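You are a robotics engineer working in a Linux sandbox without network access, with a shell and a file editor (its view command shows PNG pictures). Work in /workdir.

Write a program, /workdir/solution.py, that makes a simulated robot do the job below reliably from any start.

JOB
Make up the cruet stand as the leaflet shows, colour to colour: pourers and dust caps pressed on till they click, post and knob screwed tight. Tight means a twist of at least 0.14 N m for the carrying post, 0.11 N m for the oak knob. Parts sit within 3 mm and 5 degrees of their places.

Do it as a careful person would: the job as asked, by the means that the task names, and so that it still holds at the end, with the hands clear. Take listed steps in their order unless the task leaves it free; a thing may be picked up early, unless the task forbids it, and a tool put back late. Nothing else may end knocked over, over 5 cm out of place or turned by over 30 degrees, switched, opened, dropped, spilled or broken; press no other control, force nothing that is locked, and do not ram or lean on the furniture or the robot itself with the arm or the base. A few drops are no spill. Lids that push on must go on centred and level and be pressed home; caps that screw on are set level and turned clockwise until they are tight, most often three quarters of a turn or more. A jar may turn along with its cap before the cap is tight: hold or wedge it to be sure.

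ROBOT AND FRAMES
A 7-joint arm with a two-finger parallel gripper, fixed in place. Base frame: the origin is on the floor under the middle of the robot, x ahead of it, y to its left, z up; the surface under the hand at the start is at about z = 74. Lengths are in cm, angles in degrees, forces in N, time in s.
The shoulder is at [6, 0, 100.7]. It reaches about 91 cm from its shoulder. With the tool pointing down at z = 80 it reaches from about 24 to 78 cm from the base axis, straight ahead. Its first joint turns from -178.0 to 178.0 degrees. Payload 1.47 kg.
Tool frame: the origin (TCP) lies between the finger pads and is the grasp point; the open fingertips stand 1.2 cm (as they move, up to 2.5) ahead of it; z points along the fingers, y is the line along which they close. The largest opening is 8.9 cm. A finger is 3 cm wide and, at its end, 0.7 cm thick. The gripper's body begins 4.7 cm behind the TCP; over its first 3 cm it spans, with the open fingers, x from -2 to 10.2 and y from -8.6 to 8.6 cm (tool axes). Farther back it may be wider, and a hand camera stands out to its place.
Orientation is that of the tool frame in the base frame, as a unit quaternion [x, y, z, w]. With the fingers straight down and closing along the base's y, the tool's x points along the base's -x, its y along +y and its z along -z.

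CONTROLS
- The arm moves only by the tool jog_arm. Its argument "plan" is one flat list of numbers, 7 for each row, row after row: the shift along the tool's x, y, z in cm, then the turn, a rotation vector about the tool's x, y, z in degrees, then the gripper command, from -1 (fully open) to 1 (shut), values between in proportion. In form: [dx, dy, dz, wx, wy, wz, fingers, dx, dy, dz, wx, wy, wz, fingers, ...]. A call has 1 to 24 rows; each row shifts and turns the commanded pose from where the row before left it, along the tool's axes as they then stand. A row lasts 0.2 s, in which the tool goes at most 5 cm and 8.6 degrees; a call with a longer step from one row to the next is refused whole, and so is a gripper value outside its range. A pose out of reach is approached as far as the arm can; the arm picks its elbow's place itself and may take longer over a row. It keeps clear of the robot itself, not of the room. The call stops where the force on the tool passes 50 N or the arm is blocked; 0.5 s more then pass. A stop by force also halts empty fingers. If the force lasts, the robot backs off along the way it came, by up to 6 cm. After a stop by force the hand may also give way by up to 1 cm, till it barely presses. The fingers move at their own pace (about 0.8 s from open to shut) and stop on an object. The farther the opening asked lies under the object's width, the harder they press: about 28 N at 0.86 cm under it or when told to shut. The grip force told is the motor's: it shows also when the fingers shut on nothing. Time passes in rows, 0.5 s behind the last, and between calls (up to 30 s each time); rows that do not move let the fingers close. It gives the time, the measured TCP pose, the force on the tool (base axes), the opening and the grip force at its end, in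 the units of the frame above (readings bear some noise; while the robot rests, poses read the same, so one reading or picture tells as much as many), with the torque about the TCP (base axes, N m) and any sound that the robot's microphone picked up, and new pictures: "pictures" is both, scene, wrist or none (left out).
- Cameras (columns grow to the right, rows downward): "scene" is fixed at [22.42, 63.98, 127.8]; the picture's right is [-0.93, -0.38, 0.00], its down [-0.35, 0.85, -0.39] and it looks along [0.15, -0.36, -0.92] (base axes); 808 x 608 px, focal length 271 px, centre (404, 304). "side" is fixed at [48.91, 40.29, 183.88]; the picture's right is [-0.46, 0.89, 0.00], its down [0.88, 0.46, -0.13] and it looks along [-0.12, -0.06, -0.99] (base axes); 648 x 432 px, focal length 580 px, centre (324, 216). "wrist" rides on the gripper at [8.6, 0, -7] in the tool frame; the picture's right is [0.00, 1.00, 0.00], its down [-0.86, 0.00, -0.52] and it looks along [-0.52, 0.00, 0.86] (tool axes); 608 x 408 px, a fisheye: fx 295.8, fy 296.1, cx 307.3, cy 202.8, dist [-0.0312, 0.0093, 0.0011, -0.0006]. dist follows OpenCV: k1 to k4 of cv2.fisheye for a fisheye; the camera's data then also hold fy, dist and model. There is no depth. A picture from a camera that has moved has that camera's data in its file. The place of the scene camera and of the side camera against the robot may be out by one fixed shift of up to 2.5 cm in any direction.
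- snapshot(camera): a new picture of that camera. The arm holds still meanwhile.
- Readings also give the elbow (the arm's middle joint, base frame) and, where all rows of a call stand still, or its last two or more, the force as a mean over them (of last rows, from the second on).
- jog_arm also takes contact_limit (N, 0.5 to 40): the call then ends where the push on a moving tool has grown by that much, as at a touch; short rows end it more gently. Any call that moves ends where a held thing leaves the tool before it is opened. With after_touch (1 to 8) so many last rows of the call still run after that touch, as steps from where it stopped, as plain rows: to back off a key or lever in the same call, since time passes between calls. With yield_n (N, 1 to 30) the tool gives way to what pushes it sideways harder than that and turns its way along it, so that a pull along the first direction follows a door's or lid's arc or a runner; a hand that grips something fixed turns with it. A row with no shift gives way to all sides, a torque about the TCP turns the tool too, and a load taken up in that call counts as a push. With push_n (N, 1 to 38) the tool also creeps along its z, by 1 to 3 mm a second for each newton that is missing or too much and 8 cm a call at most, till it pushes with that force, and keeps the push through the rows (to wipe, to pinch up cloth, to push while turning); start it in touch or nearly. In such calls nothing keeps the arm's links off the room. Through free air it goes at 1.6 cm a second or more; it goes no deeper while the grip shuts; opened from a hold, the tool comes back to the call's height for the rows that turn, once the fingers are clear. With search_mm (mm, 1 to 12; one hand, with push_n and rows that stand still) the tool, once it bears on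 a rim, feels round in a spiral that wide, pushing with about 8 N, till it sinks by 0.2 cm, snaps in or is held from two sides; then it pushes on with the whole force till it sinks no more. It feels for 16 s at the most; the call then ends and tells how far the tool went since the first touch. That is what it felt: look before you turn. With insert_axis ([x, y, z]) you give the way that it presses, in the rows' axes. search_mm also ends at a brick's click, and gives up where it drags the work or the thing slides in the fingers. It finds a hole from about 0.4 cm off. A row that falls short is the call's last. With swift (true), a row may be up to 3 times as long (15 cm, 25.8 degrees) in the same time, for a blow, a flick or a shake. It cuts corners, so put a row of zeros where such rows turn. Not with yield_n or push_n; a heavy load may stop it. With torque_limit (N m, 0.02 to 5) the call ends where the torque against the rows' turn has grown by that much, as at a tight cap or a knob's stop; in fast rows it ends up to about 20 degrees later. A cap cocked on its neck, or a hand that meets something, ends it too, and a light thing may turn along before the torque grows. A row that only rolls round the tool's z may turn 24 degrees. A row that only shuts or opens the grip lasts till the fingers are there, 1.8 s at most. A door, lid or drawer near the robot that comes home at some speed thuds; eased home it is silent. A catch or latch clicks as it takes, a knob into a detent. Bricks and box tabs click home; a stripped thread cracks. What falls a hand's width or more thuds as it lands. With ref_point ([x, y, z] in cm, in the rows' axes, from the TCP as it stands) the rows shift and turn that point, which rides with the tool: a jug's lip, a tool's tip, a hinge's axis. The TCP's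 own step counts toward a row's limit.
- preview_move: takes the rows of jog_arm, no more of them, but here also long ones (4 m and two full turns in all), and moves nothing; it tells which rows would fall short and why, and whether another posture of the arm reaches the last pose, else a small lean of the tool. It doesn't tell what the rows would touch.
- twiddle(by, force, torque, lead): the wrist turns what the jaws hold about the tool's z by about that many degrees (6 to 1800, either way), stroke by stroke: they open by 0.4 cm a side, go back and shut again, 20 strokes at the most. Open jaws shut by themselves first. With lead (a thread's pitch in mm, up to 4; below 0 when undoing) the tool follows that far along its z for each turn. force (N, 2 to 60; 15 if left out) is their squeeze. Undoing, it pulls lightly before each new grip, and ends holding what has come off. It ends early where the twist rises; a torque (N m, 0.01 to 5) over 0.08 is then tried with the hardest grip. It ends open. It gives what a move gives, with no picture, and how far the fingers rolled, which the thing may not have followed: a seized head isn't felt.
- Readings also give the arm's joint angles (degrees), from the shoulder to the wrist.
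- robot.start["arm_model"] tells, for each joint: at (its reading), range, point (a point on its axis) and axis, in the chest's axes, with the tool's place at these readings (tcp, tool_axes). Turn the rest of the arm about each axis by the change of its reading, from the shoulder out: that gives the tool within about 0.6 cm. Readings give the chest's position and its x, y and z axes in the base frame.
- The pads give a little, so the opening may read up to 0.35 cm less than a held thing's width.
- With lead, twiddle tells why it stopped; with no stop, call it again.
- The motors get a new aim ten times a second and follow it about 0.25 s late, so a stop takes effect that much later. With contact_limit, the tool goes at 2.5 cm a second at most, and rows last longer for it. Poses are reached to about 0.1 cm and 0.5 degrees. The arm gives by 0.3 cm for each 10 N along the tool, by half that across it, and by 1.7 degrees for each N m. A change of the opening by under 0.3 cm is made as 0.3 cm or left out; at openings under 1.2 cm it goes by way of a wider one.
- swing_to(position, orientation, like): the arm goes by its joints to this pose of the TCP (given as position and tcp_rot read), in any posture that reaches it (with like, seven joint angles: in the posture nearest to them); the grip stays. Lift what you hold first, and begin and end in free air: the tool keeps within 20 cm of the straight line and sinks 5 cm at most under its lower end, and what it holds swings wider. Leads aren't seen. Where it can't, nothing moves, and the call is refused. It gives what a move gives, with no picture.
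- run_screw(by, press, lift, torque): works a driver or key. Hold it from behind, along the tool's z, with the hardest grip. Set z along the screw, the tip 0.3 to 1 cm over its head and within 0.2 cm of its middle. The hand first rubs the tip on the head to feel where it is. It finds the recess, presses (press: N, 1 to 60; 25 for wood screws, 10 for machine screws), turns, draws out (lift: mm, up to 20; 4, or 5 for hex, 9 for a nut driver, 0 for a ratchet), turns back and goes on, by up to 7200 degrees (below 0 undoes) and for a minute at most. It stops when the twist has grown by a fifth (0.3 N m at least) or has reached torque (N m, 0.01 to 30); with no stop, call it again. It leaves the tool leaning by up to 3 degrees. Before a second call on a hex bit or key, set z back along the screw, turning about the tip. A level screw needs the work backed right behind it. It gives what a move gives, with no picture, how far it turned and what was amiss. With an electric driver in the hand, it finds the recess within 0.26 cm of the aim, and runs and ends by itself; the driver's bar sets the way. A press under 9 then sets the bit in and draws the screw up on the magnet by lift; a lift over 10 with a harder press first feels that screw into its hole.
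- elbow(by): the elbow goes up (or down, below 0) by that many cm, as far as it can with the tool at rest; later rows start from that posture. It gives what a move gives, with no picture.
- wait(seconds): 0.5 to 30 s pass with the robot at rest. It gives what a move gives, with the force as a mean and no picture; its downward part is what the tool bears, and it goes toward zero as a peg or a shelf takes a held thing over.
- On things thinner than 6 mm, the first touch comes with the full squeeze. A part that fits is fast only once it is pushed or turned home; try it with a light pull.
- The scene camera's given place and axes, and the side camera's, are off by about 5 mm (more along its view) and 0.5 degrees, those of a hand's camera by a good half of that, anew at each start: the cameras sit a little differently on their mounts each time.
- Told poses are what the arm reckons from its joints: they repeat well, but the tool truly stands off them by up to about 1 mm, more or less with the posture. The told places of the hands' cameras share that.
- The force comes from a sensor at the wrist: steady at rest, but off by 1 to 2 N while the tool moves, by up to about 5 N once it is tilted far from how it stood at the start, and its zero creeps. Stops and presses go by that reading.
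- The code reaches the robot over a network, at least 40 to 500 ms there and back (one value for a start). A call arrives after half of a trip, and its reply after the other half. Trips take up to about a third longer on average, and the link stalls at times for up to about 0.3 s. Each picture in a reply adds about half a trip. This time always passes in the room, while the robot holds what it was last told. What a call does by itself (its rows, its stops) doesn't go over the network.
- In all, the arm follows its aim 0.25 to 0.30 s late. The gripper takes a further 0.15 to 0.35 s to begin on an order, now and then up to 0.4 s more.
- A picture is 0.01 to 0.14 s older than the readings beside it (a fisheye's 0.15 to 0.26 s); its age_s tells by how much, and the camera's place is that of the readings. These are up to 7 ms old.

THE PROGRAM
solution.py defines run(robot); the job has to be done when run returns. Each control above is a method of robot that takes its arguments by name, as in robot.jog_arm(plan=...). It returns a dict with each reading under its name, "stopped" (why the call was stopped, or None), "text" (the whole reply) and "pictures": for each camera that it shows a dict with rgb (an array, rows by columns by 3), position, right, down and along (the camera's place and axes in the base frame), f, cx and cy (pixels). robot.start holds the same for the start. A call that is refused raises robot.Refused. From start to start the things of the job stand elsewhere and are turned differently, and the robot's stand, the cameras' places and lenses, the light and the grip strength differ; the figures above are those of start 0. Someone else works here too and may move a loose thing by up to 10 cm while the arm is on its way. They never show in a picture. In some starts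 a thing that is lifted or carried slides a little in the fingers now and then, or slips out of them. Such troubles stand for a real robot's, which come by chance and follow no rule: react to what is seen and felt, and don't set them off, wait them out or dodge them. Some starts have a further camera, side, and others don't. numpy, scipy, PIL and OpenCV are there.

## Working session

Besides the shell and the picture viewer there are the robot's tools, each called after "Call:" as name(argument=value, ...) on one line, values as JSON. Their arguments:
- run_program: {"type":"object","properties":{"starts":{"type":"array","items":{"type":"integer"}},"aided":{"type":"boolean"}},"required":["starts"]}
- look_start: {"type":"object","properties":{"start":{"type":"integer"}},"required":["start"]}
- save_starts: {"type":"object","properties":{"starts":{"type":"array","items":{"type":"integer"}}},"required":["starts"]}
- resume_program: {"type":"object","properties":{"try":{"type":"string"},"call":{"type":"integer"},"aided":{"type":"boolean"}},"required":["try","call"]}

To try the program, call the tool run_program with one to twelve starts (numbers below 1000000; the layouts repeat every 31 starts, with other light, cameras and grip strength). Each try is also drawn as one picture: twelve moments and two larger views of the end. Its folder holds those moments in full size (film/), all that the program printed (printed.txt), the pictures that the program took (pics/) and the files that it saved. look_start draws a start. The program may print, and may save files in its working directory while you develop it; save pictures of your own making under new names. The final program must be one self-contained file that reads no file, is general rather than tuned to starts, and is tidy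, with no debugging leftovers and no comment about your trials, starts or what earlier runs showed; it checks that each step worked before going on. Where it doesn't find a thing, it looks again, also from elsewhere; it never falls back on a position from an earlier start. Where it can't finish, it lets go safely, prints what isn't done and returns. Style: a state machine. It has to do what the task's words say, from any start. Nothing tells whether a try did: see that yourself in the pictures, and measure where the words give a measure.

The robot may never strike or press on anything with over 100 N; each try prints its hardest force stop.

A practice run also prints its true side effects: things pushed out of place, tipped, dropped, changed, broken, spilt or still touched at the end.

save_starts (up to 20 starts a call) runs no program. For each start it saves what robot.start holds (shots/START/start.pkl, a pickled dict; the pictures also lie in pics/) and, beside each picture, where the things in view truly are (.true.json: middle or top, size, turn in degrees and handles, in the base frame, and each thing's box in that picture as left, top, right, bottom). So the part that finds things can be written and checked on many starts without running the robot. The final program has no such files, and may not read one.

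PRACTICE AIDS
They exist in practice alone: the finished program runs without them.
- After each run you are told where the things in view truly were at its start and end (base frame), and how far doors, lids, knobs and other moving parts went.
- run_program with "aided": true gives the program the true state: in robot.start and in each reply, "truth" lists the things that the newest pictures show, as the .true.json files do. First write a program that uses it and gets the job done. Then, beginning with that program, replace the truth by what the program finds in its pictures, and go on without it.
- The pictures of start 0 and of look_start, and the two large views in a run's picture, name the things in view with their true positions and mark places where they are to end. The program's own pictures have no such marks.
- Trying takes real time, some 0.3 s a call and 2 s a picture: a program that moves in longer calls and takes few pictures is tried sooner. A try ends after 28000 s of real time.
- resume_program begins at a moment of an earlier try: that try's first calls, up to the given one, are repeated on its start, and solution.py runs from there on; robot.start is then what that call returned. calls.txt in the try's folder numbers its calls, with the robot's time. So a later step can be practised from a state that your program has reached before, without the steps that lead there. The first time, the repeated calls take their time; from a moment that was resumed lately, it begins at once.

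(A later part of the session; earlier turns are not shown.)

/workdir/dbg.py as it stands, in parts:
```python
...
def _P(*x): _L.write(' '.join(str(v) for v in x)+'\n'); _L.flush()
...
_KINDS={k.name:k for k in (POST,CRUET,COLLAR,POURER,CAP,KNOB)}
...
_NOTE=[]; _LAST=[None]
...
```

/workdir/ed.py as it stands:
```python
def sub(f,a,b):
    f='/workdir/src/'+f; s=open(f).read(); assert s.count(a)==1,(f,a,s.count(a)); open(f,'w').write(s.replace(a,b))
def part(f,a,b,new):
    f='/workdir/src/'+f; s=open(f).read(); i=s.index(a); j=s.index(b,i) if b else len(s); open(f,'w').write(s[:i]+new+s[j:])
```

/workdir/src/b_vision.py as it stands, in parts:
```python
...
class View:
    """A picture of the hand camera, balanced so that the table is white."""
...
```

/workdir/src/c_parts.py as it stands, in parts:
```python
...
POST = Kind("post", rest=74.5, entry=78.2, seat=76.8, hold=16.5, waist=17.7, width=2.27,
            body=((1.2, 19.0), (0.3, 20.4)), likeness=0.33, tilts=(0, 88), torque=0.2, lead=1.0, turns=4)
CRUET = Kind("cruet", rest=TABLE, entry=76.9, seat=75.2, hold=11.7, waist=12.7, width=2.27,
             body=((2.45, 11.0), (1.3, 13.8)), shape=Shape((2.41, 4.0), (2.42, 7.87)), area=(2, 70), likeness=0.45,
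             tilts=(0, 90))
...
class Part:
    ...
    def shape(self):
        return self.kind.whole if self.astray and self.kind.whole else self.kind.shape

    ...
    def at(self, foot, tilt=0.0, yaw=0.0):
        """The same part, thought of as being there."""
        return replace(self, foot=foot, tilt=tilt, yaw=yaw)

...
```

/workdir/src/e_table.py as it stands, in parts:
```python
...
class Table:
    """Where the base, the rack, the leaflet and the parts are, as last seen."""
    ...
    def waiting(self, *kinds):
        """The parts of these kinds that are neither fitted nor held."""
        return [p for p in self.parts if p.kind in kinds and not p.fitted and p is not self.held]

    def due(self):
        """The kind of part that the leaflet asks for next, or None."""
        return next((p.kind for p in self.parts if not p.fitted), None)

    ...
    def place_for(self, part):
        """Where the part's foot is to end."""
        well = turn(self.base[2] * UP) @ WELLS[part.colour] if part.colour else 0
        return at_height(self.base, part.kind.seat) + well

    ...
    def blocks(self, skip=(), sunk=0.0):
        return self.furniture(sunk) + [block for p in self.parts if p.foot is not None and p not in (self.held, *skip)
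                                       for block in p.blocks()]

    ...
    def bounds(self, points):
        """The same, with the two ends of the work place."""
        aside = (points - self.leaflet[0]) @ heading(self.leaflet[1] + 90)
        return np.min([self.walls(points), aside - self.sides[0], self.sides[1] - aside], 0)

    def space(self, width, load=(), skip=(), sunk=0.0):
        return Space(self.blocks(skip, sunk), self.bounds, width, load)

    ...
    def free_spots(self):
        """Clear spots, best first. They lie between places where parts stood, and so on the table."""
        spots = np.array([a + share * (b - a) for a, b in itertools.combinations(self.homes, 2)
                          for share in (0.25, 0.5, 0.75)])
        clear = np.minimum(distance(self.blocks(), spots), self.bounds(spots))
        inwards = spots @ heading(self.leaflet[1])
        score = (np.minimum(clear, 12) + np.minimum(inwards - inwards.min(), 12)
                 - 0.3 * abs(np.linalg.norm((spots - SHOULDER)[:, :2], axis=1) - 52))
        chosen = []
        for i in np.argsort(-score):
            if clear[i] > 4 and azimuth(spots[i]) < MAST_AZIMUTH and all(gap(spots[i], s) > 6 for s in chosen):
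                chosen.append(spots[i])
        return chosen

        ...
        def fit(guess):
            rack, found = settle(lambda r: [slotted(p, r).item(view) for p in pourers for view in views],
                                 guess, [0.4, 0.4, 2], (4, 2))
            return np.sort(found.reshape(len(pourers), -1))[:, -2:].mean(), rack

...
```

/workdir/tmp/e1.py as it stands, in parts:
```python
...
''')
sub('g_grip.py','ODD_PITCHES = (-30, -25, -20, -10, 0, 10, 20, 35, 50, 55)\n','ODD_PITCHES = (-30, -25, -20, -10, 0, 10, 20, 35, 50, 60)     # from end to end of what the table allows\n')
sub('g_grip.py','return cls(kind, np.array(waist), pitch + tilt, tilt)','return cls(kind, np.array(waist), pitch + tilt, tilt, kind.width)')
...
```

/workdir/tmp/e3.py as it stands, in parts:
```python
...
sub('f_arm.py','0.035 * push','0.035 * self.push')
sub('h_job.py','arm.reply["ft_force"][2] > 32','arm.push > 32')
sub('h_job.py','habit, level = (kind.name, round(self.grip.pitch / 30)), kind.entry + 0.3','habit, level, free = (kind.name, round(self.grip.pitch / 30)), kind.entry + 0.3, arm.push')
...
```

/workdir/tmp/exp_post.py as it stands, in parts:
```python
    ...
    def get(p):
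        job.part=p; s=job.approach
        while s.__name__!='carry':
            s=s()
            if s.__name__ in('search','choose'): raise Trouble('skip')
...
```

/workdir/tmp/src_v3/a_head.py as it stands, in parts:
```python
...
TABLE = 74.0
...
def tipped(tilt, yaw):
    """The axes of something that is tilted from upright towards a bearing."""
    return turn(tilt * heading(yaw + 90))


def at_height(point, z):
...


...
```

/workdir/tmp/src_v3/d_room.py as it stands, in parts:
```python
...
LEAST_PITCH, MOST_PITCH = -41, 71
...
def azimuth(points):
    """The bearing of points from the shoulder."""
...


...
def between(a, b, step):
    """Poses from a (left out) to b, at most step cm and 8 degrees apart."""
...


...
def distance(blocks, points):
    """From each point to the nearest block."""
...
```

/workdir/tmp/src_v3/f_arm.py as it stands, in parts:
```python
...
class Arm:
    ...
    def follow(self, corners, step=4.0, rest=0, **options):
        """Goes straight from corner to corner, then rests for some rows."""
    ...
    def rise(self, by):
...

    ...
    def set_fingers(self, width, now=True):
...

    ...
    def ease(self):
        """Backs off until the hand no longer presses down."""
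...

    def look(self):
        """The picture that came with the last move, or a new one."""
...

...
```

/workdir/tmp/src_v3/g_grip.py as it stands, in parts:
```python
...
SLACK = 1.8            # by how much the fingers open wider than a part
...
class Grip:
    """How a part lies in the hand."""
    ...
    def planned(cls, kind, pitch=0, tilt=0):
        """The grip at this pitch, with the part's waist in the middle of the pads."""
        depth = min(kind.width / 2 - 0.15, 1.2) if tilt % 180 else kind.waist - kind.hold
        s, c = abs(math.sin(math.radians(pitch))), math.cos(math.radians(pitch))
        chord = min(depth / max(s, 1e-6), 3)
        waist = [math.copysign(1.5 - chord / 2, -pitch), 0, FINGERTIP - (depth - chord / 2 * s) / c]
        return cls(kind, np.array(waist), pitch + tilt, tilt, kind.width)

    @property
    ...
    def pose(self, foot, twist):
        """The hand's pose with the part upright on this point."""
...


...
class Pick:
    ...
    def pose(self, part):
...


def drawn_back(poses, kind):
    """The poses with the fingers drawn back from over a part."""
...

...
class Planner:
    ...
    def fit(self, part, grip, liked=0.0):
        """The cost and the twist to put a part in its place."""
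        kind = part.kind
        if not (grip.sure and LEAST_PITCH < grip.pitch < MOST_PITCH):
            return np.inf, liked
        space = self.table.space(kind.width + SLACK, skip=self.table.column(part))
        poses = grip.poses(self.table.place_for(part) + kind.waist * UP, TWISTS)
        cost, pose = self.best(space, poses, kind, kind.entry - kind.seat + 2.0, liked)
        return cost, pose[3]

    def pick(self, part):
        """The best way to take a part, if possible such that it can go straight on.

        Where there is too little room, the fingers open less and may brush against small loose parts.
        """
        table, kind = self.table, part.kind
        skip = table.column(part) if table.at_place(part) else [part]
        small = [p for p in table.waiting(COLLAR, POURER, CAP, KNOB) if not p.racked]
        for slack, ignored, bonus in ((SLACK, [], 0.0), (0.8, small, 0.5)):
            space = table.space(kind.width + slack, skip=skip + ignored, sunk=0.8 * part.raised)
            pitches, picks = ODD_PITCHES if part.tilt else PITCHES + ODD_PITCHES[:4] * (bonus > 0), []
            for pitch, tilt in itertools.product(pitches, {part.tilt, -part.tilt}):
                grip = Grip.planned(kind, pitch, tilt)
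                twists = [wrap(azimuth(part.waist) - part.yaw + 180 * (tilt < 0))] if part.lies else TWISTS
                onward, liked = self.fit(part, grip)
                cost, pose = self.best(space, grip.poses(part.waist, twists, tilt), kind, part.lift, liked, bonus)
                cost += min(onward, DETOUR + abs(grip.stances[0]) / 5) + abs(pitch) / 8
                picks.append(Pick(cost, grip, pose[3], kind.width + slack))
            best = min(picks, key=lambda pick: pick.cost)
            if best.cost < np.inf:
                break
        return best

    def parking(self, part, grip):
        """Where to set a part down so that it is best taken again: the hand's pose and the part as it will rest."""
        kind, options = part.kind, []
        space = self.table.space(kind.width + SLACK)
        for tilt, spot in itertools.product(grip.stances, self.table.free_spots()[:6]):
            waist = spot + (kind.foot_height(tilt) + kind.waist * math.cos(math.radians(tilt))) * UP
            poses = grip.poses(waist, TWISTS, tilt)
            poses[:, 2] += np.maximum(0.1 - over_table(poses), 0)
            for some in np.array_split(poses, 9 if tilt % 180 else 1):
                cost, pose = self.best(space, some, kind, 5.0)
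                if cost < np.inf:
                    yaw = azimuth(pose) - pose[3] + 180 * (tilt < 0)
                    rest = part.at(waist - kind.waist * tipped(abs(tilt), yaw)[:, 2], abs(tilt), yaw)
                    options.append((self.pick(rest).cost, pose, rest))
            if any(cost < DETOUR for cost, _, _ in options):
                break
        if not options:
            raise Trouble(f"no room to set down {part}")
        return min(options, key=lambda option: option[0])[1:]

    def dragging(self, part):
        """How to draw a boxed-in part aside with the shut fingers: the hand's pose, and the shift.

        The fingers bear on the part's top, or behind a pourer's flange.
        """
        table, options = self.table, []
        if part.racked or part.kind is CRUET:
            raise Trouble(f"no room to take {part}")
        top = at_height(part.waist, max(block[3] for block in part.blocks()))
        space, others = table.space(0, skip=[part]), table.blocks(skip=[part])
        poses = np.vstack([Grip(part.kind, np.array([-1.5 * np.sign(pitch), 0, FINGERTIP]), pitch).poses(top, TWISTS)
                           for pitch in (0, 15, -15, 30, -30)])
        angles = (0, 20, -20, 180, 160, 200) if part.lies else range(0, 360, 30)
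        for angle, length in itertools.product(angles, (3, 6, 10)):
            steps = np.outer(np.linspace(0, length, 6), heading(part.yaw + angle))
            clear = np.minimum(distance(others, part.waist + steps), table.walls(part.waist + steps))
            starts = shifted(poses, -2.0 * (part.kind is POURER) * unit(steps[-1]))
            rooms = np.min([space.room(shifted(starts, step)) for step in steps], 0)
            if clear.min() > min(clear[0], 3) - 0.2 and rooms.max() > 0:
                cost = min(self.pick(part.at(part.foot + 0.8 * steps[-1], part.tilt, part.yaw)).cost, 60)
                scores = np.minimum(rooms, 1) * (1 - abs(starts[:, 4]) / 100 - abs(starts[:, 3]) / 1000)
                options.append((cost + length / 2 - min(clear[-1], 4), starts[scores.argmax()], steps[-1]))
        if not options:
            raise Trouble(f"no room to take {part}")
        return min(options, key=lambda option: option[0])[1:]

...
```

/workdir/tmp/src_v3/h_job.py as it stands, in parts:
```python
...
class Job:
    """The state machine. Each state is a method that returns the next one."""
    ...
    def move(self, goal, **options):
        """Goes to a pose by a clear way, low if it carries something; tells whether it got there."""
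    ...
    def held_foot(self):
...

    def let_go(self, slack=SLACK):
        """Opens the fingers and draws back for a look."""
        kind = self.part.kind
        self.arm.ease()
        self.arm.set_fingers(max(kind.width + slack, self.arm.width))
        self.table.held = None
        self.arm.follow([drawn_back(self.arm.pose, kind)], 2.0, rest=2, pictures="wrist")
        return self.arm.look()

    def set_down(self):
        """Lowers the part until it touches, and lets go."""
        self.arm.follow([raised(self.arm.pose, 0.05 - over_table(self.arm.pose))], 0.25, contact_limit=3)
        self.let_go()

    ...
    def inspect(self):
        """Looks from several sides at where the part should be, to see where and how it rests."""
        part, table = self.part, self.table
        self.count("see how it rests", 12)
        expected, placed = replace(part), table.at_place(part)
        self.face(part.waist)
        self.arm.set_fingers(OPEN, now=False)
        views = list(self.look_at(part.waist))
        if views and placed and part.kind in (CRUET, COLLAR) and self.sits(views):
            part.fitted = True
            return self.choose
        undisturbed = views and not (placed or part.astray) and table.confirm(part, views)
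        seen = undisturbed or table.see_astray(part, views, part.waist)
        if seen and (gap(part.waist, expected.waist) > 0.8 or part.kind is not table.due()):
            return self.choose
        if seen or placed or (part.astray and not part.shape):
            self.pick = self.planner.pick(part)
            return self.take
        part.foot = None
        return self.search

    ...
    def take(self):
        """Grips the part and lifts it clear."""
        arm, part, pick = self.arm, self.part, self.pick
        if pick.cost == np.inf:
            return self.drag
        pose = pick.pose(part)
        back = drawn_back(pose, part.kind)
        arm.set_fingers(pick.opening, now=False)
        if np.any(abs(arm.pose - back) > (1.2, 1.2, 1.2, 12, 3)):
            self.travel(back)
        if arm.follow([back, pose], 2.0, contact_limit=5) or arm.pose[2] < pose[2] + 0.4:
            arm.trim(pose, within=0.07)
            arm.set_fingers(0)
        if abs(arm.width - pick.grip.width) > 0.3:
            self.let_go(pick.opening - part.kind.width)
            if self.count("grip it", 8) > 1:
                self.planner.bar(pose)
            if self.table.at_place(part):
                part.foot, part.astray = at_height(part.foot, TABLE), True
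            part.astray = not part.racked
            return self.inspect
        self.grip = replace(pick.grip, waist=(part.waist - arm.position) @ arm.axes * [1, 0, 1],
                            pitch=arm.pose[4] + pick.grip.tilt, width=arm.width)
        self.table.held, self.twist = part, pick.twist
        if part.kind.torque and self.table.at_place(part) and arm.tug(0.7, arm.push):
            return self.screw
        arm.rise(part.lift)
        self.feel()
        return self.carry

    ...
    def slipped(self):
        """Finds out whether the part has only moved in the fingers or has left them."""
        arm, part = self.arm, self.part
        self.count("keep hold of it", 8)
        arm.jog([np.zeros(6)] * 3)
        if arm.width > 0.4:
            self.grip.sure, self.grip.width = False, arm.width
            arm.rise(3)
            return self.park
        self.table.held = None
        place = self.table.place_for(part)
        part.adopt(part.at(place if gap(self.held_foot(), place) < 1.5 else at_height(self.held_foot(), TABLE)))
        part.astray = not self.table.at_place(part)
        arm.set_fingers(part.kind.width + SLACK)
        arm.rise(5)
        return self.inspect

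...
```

```bash
cd /workdir && ./p - <<'E'
from ed import *
sub('g_grip.py','''        return cls(kind, np.array(waist), pitch + tilt, tilt, kind.width)
''','''        grip = cls(kind, np.array(waist), pitch + tilt, tilt, kind.width)
        if kind is CRUET and tilt:
            # Its neck would twist out of the pads, so a cruet that lies is taken round its body.
            grip.waist, grip.width = grip.waist + 4.5 * grip.up, 2 * kind.shape.radius
        return grip
''')
sub('g_grip.py','''        if not (grip.sure and LEAST_PITCH < grip.pitch < MOST_PITCH):''','''        if not (grip.sure and LEAST_PITCH < grip.pitch < MOST_PITCH and grip.width < kind.width + 1):''')
sub('g_grip.py','''        for slack, ignored, bonus in ((SLACK, [], 0.0), (0.8, small, 0.5)):
            space = table.space(kind.width + slack, skip''','''        width = Grip.planned(kind, 0, part.tilt).width
        for slack, ignored, bonus in ((SLACK, [], 0.0), (0.8, small, 0.5)):
            space = table.space(width + slack, skip''')
sub('g_grip.py','''pose[3], kind.width + slack))''','''pose[3], width + slack))''')
sub('g_grip.py','''        space = self.table.space(kind.width + SLACK)
''','''        space = self.table.space(grip.width + SLACK)
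''')
sub('g_grip.py','''                if cost < np.inf:
                    yaw = azimuth(pose) - pose[3] + 180 * (tilt < 0)
                    rest = part.at(waist - kind.waist * tipped(abs(tilt), yaw)[:, 2], abs(tilt), yaw)
                    options''','''                yaw = azimuth(pose) - pose[3] + 180 * (tilt < 0)
                rest = part.at(waist - kind.waist * tipped(abs(tilt), yaw)[:, 2], abs(tilt), yaw)
                if cost < np.inf and self.table.clearance(np.linspace(rest.foot, waist, 8)).min() > kind.body[0][0]:
                    options''')
sub('g_grip.py','''        if part.racked or part.kind is CRUET:''','''        if part.racked or (part.kind in (POST, CRUET) and not part.lies):''')
sub('e_table.py','''    def space(self, width''','''    def clearance(self, points):
        """From each point to all that is in the way."""
        return np.minimum(distance(self.blocks(), points), self.bounds(points))

    def space(self, width''')
sub('e_table.py','''        clear = np.minimum(distance(self.blocks(), spots), self.bounds(spots))
''','''        clear = self.clearance(spots)
''')
sub('h_job.py','''    def let_go(self, slack=SLACK):
        """Opens the fingers and draws back for a look."""
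        kind = self.part.kind
        self.arm.ease()
        self.arm.set_fingers(max(kind.width + slack, self.arm.width))
        self.table.held = None
        self.arm.follow([drawn_back(self.arm.pose, kind)], 2.0, rest=2, pictures="wrist")''','''    def let_go(self, opening=None):
        """Opens the fingers and draws back for a look."""
        kind = self.part.kind
        self.arm.ease()
        self.arm.set_fingers(max(opening or kind.width + SLACK, self.arm.width))
        self.table.held = None
        self.arm.follow([drawn_back(self.arm.pose, kind)], 2.0, rest=2, pictures="wrist")''')
sub('h_job.py','''0.25, contact_limit=3)
        self.let_go()''','''0.25, contact_limit=3)
        self.let_go(self.grip.width + SLACK)''')
sub('h_job.py','''            self.let_go(pick.opening - part.kind.width)''','''            self.let_go(pick.opening)''')
sub('h_job.py','''        if seen or placed or (part.astray and not part.shape):''','''        if seen or placed:''')
sub('h_job.py','''        arm.set_fingers(part.kind.width + SLACK)
        arm.rise(5)''','''        arm.set_fingers(self.pick.opening)
        arm.rise(5)''')
E
cat > tmp/hook_tall.py <<'E'

# test only: the post is let go on its way, one cruet is let go tilted; the run ends after the cruets
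_JOB=[None]; _rng=[None]; _done=set(); _DATA=[]
_carry=Job.carry
def _c(self):
    p,arm,table=self.part,self.arm,self.table; _JOB[0]=self
    if _rng[0] is None: _rng[0]=np.random.default_rng(int(abs(table.base[0])*10)+_SEED)
    r=_rng[0]
    if p.kind.name in _TALL and p.kind not in _done:
        _done.add(p.kind)
        cost,tw=self.planner.fit(p,self.grip,self.twist)
        goal=self.grip.pose(at_height(table.place_for(p),p.kind.entry+2),tw)
        way=self.space().way(arm.pose,goal,0.1,2.0) or self.space().way(arm.pose,goal,0.1,1.0)
        poses=np.vstack([between(a,b,3.0) for a,b in zip(way,way[1:]) if not np.allclose(a,b)])
        if p.kind is POST:
            k=int(r.uniform(0.0,0.95)*len(poses))
            arm.follow(list(poses[:k+1]),3.0)
            arm.set_fingers(arm.width+1.0,now=False)
            arm.follow([arm.pose+r.uniform(0.2,1)*(poses[min(k+2,len(poses)-1)]-poses[k])],0.8,rest=3)
        else:
            s=table.free_spots()[r.integers(2)]
            self.move(self.grip.pose(at_height(s,TABLE+3),r.uniform(-100,100)))
            arm.follow([self.grip.poses(at_height(s,TABLE+15),[arm.pose[3]],-30)[0]],1.0,rest=1)
            arm.set_fingers(5)
        _P('t0 FORCED-DROP',p,self.held_foot()); arm.rise(5); arm.set_fingers(0); raise Slipped
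    return _carry(self)
_c.__name__='carry'; Job.carry=_c
_see=Table.see_post
def _sp(self,post,views,near=None):
    job=_JOB[0]; ok=_see(self,post,views,near)
    _DATA.append(dict(pics=[v.picture for v in views],fix=job.arm.fix,near=near,truth=list(_TR),state=len(_S)-1,time=job.arm.reply['time'])); _pk.dump(_DATA,open('drops.pkl','wb'))
    _NOTE.append(f'<see_post {ok} {len(views)}>')
    return ok
Table.see_post=_sp
_TR=[]
_vi=View.__init__
def _v(self,picture,*a):
    self.picture=picture; _vi(self,picture,*a)
    if _JOB[0]:
        t=[t for t in _JOB[0].arm.reply.get('truth') or [] if 'post' in t['name']]
        if t: _TR[:]=t
View.__init__=_v
_choose=Job.choose
def _ch(self):
    if self.table.due() is _KINDS[_UNTIL] or (_UNTIL=='collar' and any(p.fitted and p.kind is CRUET for p in self.table.parts) and not any(p.astray for p in self.table.waiting(CRUET))): return self.finish
    return _choose(self)
_ch.__name__='choose'; Job.choose=_ch
E
printf "\n_SEED=1\n_TALL=('post','cruet')\n_UNTIL='collar'\n" > tmp/opt2.py; ./build.sh "dbg.py tmp/opt2.py tmp/hook_tall.py"; cat sm.py
```

```text
1894 solution.py
"""sm.py PREFIX [pattern] : the unusual lines of the logs"""
import sys,glob,re
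USUAL={'survey>choose','approach>take','take>carry','carry>insert','insert>check','insert>press','insert>screw','press>check','screw>check','check>choose','choose>finish'}
for d in sorted(glob.glob(f'/workdir/runs/{sys.argv[1]}*')):
    L=open(d+'/log.txt').read().splitlines(); g=[float(x) for l in L for x in re.findall(r' g ([\d.]+)',l)]
    print('==',d.split('/')[-1],'grip',g and g[0],open(d+'/printed.txt').read().strip().replace('\n','; ')[:200])
    for l in L:
        w=l.split()
        if len(sys.argv)>2:
            if re.search(sys.argv[2],l): print(l[:330])
        elif '!!' in l or w[1] not in USUAL or l.count('<touch')>1 or (w[1][:6]=='survey' and 'missing []' not in l): print(l[:330])
```

Call:
run_program(starts=[13,14,15,16,17,18], aided=true)

```text
start 13: the program ran to its end; ended at 737 s after 260 calls; force stops 0; side effects: none; picture: runs/045_start13/film.png
truly, at the start (base frame, cm): marble cruet base middle [4.1, 60.8, 76.1], turned -5.0 degrees; olive oil cruet middle [-16.2, 59.7, 80.9], turned -32.0 degrees; cork drip collar middle [23.7, 33.1, 74.5], turned 107.0 degrees; sunflower oil cruet middle [11.9, 41.4, 80.9], turned 135.0 degrees; cork drip collar middle [26.4, 46.4, 74.5], turned -172.0 degrees; wine vinegar cruet middle [-11.8, 48.7, 80.9], turned 87.0 degrees; cork drip collar middle [28.8, 55.0, 74.5], turned 73.0 degrees; rice vinegar cruet middle [-23.3, 45.4, 80.9], turned 19.0 degrees; cork drip collar middle [35.1, 41.7, 74.5], turned -154.0 degrees; carrying post middle [37.3, 62.5, 84.7], turned -90.0 degrees; green pourer middle [23.0, 62.5, 79.0], turned 0.0 degrees; green dust cap middle [-5.0, 48.4, 74.9], turned -63.0 degrees; yellow pourer middle [32.0, 62.5, 79.0], turned 0.0 degrees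; yellow dust cap middle [19.7, 49.0, 74.9], turned 175.0 degrees; red pourer middle [18.5, 62.5, 79.0], turned 0.0 degrees; red dust cap middle [28.7, 69.2, 74.9], turned -86.0 degrees
truly, at the end (base frame, cm): marble cruet base middle [4.1, 60.8, 76.1], turned -5.0 degrees; olive oil cruet middle [1.4, 46.0, 80.9], turned 91.0 degrees; cork drip collar middle [23.7, 33.1, 74.5], turned 107.0 degrees; sunflower oil cruet middle [9.2, 65.0, 82.1], turned 112.0 degrees; cork drip collar middle [26.4, 46.4, 74.5], turned -172.0 degrees; wine vinegar cruet middle [-0.9, 56.6, 82.1], turned 54.0 degrees; cork drip collar middle [28.8, 55.0, 74.5], turned 73.0 degrees; rice vinegar cruet middle [8.4, 55.8, 82.1], turned -16.0 degrees; cork drip collar middle [35.1, 41.7, 74.5], turned -154.0 degrees; carrying post middle [4.1, 60.8, 87.0], turned -131.0 degrees; green pourer middle [23.0, 62.5, 79.0], turned 0.0 degrees; green dust cap middle [-14.4, 73.6, 74.9], turned -169.0 degrees; yellow pourer middle [32.0, 62.5, 79.0], turned 0.0 degrees; yellow dust cap middle [19.7, 49.0, 74.9], turned 175.0 degrees; red pourer middle [18.5, 62.5, 79.0], turned 0.0 degrees; red dust cap middle [28.7, 69.2, 74.9], turned -86.0 degrees
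Stopping: cruet (green): too many goes to set it down
Not done: cruet (green)
Not done: collar (blue)
Not done: collar (red)
Not done: collar (yellow)
Not done: collar (green)
Not done: pourer (blue)
Not done: pourer (red)
Not done: pourer (yellow)
Not done: pourer (green)
Not done: cap (blue)
Not done: cap (red)
Not done: cap (yellow)
Not done: cap (green)
Not done: knob

start 14: the program ran to its end; ended at 270 s after 89 calls; force stops 0; side effects: none; picture: runs/045_start14/film.png
truly, at the start (base frame, cm): marble cruet base middle [2.4, 50.8, 76.1], turned -2.0 degrees; olive oil cruet middle [-33.6, 45.0, 80.9], turned -62.0 degrees; cork drip collar middle [3.0, 69.5, 74.5], turned 175.0 degrees; sunflower oil cruet middle [-13.8, 43.1, 80.9], turned 62.0 degrees; cork drip collar middle [24.2, 43.9, 74.5], turned 133.0 degrees; wine vinegar cruet middle [-22.5, 37.1, 80.9], turned -54.0 degrees; cork drip collar middle [44.5, 48.8, 74.5], turned -60.0 degrees; rice vinegar cruet middle [-40.2, 54.7, 80.9], turned -134.0 degrees; cork drip collar middle [25.2, 69.3, 74.5], turned 90.0 degrees; carrying post middle [35.4, 62.4, 84.7], turned -91.0 degrees; green pourer middle [21.2, 62.7, 79.0], turned -1.0 degrees; green dust cap middle [48.2, 63.5, 74.9], turned -129.0 degrees; yellow pourer middle [30.1, 62.5, 79.0], turned -1.0 degrees; yellow dust cap middle [36.2, 39.9, 74.9], turned -66.0 degrees; red pourer middle [16.7, 62.8, 79.0], turned -1.0 degrees; red dust cap middle [-1.1, 64.4, 74.9], turned 17.0 degrees
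truly, at the end (base frame, cm): marble cruet base middle [2.4, 50.8, 76.1], turned -2.0 degrees; olive oil cruet middle [-33.6, 45.0, 80.9], turned -62.0 degrees; cork drip collar middle [3.0, 69.5, 74.5], turned 175.0 degrees; sunflower oil cruet middle [-13.8, 43.1, 80.9], turned 62.0 degrees; cork drip collar middle [24.2, 43.9, 74.5], turned 133.0 degrees; wine vinegar cruet middle [-22.5, 37.1, 80.9], turned -54.0 degrees; cork drip collar middle [44.5, 48.8, 74.5], turned -60.0 degrees; rice vinegar cruet middle [-40.2, 54.7, 80.9], turned -134.0 degrees; cork drip collar middle [25.2, 69.3, 74.5], turned 90.0 degrees; carrying post middle [37.4, 56.9, 74.9], turned -81.0 degrees; green pourer middle [21.1, 62.7, 79.0], turned -1.0 degrees; green dust cap middle [48.2, 63.5, 74.9], turned -129.0 degrees; yellow pourer middle [30.1, 62.5, 79.0], turned -1.0 degrees; yellow dust cap middle [36.2, 39.9, 74.9], turned -66.0 degrees; red pourer middle [16.6, 62.8, 79.0], turned -1.0 degrees; red dust cap middle [-1.1, 64.4, 74.9], turned 17.0 degrees
Stopping: post: too many goes to find it
Not done: post
Not done: cruet (blue)
Not done: cruet (red)
Not done: cruet (yellow)
Not done: cruet (green)
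Not done: collar (blue)
Not done: collar (red)
Not done: collar (yellow)
Not done: collar (green)
Not done: pourer (blue)
Not done: pourer (red)
Not done: pourer (yellow)
Not done: pourer (green)
Not done: cap (blue)
Not done: cap (red)
Not done: cap (yellow)
Not done: cap (green)
Not done: knob

start 15: the program ran to its end; ended at 376 s after 157 calls; force stops 3, the hardest at 50 N; side effects: none; picture: runs/045_start15/film.png
truly, at the start (base frame, cm): marble cruet base middle [24.1, 51.1, 76.1], turned -46.0 degrees; olive oil cruet middle [40.8, 55.4, 80.9], turned 110.0 degrees; cork drip collar middle [51.3, 13.5, 74.5], turned 62.0 degrees; sunflower oil cruet middle [4.9, 57.4, 80.9], turned -115.0 degrees; cork drip collar middle [46.9, 24.2, 74.5], turned -122.0 degrees; wine vinegar cruet middle [19.1, 73.1, 80.9], turned 126.0 degrees; cork drip collar middle [20.5, 35.5, 74.5], turned -6.0 degrees; rice vinegar cruet middle [5.6, 42.6, 80.9], turned 164.0 degrees; cork drip collar middle [69.0, 50.6, 74.5], turned -178.0 degrees; carrying post middle [56.4, 32.0, 84.7], turned -135.0 degrees; green pourer middle [46.3, 42.1, 79.0], turned -45.0 degrees; green dust cap middle [29.6, 21.3, 74.9], turned -66.0 degrees; yellow pourer middle [52.7, 35.7, 79.0], turned -45.0 degrees; yellow dust cap middle [26.2, 33.4, 74.9], turned -95.0 degrees; red pourer middle [43.1, 45.3, 79.0], turned -45.0 degrees; red dust cap middle [31.1, 33.0, 74.9], turned -145.0 degrees
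truly, at the end (base frame, cm): marble cruet base middle [24.1, 51.1, 76.1], turned -46.0 degrees; olive oil cruet middle [40.8, 55.4, 80.9], turned 110.0 degrees; cork drip collar middle [51.3, 13.5, 74.5], turned 62.0 degrees; sunflower oil cruet middle [4.9, 57.4, 80.9], turned -115.0 degrees; cork drip collar middle [46.9, 24.2, 74.5], turned -122.0 degrees; wine vinegar cruet middle [19.1, 73.1, 80.9], turned 126.0 degrees; cork drip collar middle [20.5, 35.5, 74.5], turned -6.0 degrees; rice vinegar cruet middle [5.6, 42.6, 80.9], turned 164.0 degrees; cork drip collar middle [69.0, 50.6, 74.5], turned -178.0 degrees; carrying post middle [50.7, 31.8, 84.2], turned -112.0 degrees; green pourer middle [46.3, 42.1, 79.0], turned -45.0 degrees; green dust cap middle [29.6, 21.3, 74.9], turned -66.0 degrees; yellow pourer middle [52.7, 35.7, 79.0], turned -45.0 degrees; yellow dust cap middle [26.2, 33.4, 74.9], turned -95.0 degrees; red pourer middle [43.1, 45.3, 79.0], turned -45.0 degrees; red dust cap middle [31.1, 33.0, 74.9], turned -145.0 degrees
Stopping: post: too many goes to get at it
Not done: post
Not done: cruet (blue)
Not done: cruet (red)
Not done: cruet (yellow)
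Not done: cruet (green)
Not done: collar (blue)
Not done: collar (red)
Not done: collar (yellow)
Not done: collar (green)
Not done: pourer (blue)
Not done: pourer (red)
Not done: pourer (yellow)
Not done: pourer (green)
Not done: cap (blue)
Not done: cap (red)
Not done: cap (yellow)
Not done: cap (green)
Not done: knob

start 16: the program ran to its end; ended at 394 s after 105 calls; force stops 0; side effects: none; picture: runs/045_start16/film.png
truly, at the start (base frame, cm): marble cruet base middle [46.1, 6.4, 76.1], turned -167.0 degrees; olive oil cruet middle [62.2, 19.1, 80.9], turned 151.0 degrees; cork drip collar middle [58.0, -40.7, 74.5], turned -62.0 degrees; sunflower oil cruet middle [34.0, 37.6, 80.9], turned -168.0 degrees; cork drip collar middle [29.5, 0.4, 74.5], turned -165.0 degrees; wine vinegar cruet middle [52.1, 26.0, 80.9], turned -4.0 degrees; cork drip collar middle [77.4, -19.3, 74.5], turned -172.0 degrees; rice vinegar cruet middle [36.7, 25.8, 80.9], turned 84.0 degrees; cork drip collar middle [46.9, -20.8, 74.5], turned -112.0 degrees; carrying post middle [57.6, -27.1, 84.7], turned -177.0 degrees; green pourer middle [56.8, -12.8, 79.0], turned -87.0 degrees; green dust cap middle [44.2, -7.8, 74.9], turned -124.0 degrees; yellow pourer middle [57.3, -21.8, 79.0], turned -87.0 degrees; yellow dust cap middle [63.8, -9.0, 74.9], turned -157.0 degrees; red pourer middle [56.6, -8.3, 79.0], turned -87.0 degrees; red dust cap middle [60.1, 2.9, 74.9], turned 12.0 degrees
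truly, at the end (base frame, cm): marble cruet base middle [46.1, 6.4, 76.1], turned -167.0 degrees; olive oil cruet middle [51.7, 2.9, 82.1], turned 136.0 degrees; cork drip collar middle [58.0, -40.7, 74.5], turned -62.0 degrees; sunflower oil cruet middle [34.0, 37.6, 80.9], turned -168.0 degrees; cork drip collar middle [29.5, 0.4, 74.5], turned -165.0 degrees; wine vinegar cruet middle [52.1, 26.0, 80.9], turned -4.0 degrees; cork drip collar middle [77.4, -19.3, 74.5], turned -172.0 degrees; rice vinegar cruet middle [36.7, 25.8, 80.9], turned 84.0 degrees; cork drip collar middle [46.9, -20.8, 74.5], turned -112.0 degrees; carrying post middle [46.1, 6.4, 87.0], turned 32.0 degrees; green pourer middle [56.8, -12.8, 79.0], turned -87.0 degrees; green dust cap middle [44.2, -7.8, 74.9], turned -124.0 degrees; yellow pourer middle [57.3, -21.8, 79.0], turned -87.0 degrees; yellow dust cap middle [63.8, -9.0, 74.9], turned -157.0 degrees; red pourer middle [56.6, -8.3, 79.0], turned -87.0 degrees; red dust cap middle [60.1, 2.9, 74.9], turned 12.0 degrees
Not done: cruet (blue)
Not done: cruet (red)
Not done: cruet (yellow)
Not done: collar (blue)
Not done: collar (red)
Not done: collar (yellow)
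Not done: collar (green)
Not done: pourer (blue)
Not done: pourer (red)
Not done: pourer (yellow)
Not done: pourer (green)
Not done: cap (blue)
Not done: cap (red)
Not done: cap (yellow)
Not done: cap (green)
Not done: knob

start 17: the program ran to its end; ended at 528 s after 165 calls; force stops 0; side effects: none; picture: runs/045_start17/film.png
truly, at the start (base frame, cm): marble cruet base middle [5.7, 55.7, 76.1], turned -104.0 degrees; olive oil cruet middle [-30.1, 61.0, 80.9], turned 118.0 degrees; cork drip collar middle [12.5, 40.7, 74.5], turned -124.0 degrees; sunflower oil cruet middle [-19.2, 40.9, 80.9], turned 7.0 degrees; cork drip collar middle [30.1, 46.2, 74.5], turned -172.0 degrees; wine vinegar cruet middle [-34.9, 47.9, 80.9], turned -139.0 degrees; cork drip collar middle [37.2, 45.3, 74.5], turned 40.0 degrees; rice vinegar cruet middle [-17.5, 52.0, 80.9], turned -103.0 degrees; cork drip collar middle [32.6, 35.5, 74.5], turned 120.0 degrees; carrying post middle [43.6, 63.8, 84.7], turned -87.0 degrees; green pourer middle [29.4, 63.0, 79.0], turned 3.0 degrees; green dust cap middle [33.9, 53.4, 74.9], turned 7.0 degrees; yellow pourer middle [38.4, 63.5, 79.0], turned 3.0 degrees; yellow dust cap middle [19.2, 61.0, 74.9], turned 155.0 degrees; red pourer middle [24.9, 62.8, 79.0], turned 3.0 degrees; red dust cap middle [46.5, 43.8, 74.9], turned -67.0 degrees
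truly, at the end (base frame, cm): marble cruet base middle [5.7, 55.7, 76.1], turned -104.0 degrees; olive oil cruet middle [11.3, 59.1, 82.1], turned 42.0 degrees; cork drip collar middle [12.5, 40.7, 74.5], turned -124.0 degrees; sunflower oil cruet middle [9.0, 49.9, 82.1], turned -28.0 degrees; cork drip collar middle [35.8, 37.7, 74.5], turned 84.0 degrees; wine vinegar cruet middle [2.3, 61.4, 82.1], turned -44.0 degrees; cork drip collar middle [40.8, 35.7, 74.5], turned 70.0 degrees; rice vinegar cruet middle [-0.1, 52.3, 82.1], turned -150.0 degrees; cork drip collar middle [32.6, 32.7, 74.5], turned 109.0 degrees; carrying post middle [5.7, 55.7, 87.0], turned -21.0 degrees; green pourer middle [29.4, 63.0, 79.0], turned 3.0 degrees; green dust cap middle [33.8, 48.0, 74.7], turned 9.0 degrees; yellow pourer middle [38.4, 63.5, 79.0], turned 3.0 degrees; yellow dust cap middle [19.2, 61.0, 74.9], turned 155.0 degrees; red pourer middle [24.9, 62.8, 79.0], turned 3.0 degrees; red dust cap middle [46.5, 43.8, 74.9], turned -67.0 degrees
Not done: collar (blue)
Not done: collar (red)
Not done: collar (yellow)
Not done: collar (green)
Not done: pourer (blue)
Not done: pourer (red)
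Not done: pourer (yellow)
Not done: pourer (green)
Not done: cap (blue)
Not done: cap (red)
Not done: cap (yellow)
Not done: cap (green)
Not done: knob

start 18: the program ran to its end; ended at 269 s after 90 calls; force stops 0; side effects: none; picture: runs/045_start18/film.png
truly, at the start (base frame, cm): marble cruet base middle [3.1, 48.2, 76.1], turned -13.0 degrees; olive oil cruet middle [-20.2, 31.5, 80.9], turned -96.0 degrees; cork drip collar middle [42.7, 46.2, 74.5], turned 2.0 degrees; sunflower oil cruet middle [-14.2, 43.8, 80.9], turned 103.0 degrees; cork drip collar middle [4.0, 30.5, 74.5], turned 141.0 degrees; wine vinegar cruet middle [-13.9, 52.4, 80.9], turned 98.0 degrees; cork drip collar middle [22.4, 31.8, 74.5], turned -17.0 degrees; rice vinegar cruet middle [-21.5, 58.7, 80.9], turned 114.0 degrees; cork drip collar middle [22.5, 43.4, 74.5], turned 23.0 degrees; carrying post middle [41.3, 56.3, 84.7], turned -100.0 degrees; green pourer middle [27.2, 58.7, 79.0], turned -10.0 degrees; green dust cap middle [14.1, 34.0, 74.9], turned 154.0 degrees; yellow pourer middle [36.1, 57.2, 79.0], turned -10.0 degrees; yellow dust cap middle [38.7, 28.4, 74.9], turned 84.0 degrees; red pourer middle [22.8, 59.5, 79.0], turned -10.0 degrees; red dust cap middle [16.5, 42.1, 74.9], turned -174.0 degrees
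truly, at the end (base frame, cm): marble cruet base middle [3.1, 48.2, 76.1], turned -13.0 degrees; olive oil cruet middle [-20.2, 31.5, 80.9], turned -96.0 degrees; cork drip collar middle [42.7, 46.2, 74.5], turned 2.0 degrees; sunflower oil cruet middle [-14.2, 43.8, 80.9], turned 103.0 degrees; cork drip collar middle [4.0, 30.5, 74.5], turned 141.0 degrees; wine vinegar cruet middle [-13.9, 52.4, 80.9], turned 98.0 degrees; cork drip collar middle [22.4, 31.8, 74.5], turned -17.0 degrees; rice vinegar cruet middle [-21.5, 58.7, 80.9], turned 114.0 degrees; cork drip collar middle [22.5, 43.4, 74.5], turned 23.0 degrees; carrying post middle [37.3, 50.2, 84.2], turned -100.0 degrees; green pourer middle [27.2, 58.7, 79.0], turned -10.0 degrees; green dust cap middle [14.1, 34.0, 74.9], turned 154.0 degrees; yellow pourer middle [36.1, 57.2, 79.0], turned -10.0 degrees; yellow dust cap middle [38.7, 28.4, 74.9], turned 84.0 degrees; red pourer middle [22.8, 59.5, 79.0], turned -10.0 degrees; red dust cap middle [16.5, 42.1, 74.9], turned -174.0 degrees
Stopping: post: too many goes to find it
Not done: post
Not done: cruet (blue)
Not done: cruet (red)
Not done: cruet (yellow)
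Not done: cruet (green)
Not done: collar (blue)
Not done: collar (red)
Not done: collar (yellow)
Not done: collar (green)
Not done: pourer (blue)
Not done: pourer (red)
Not done: pourer (yellow)
Not done: pourer (green)
Not done: cap (blue)
Not done: cap (red)
Not done: cap (yellow)
Not done: cap (green)
Not done: knob
```

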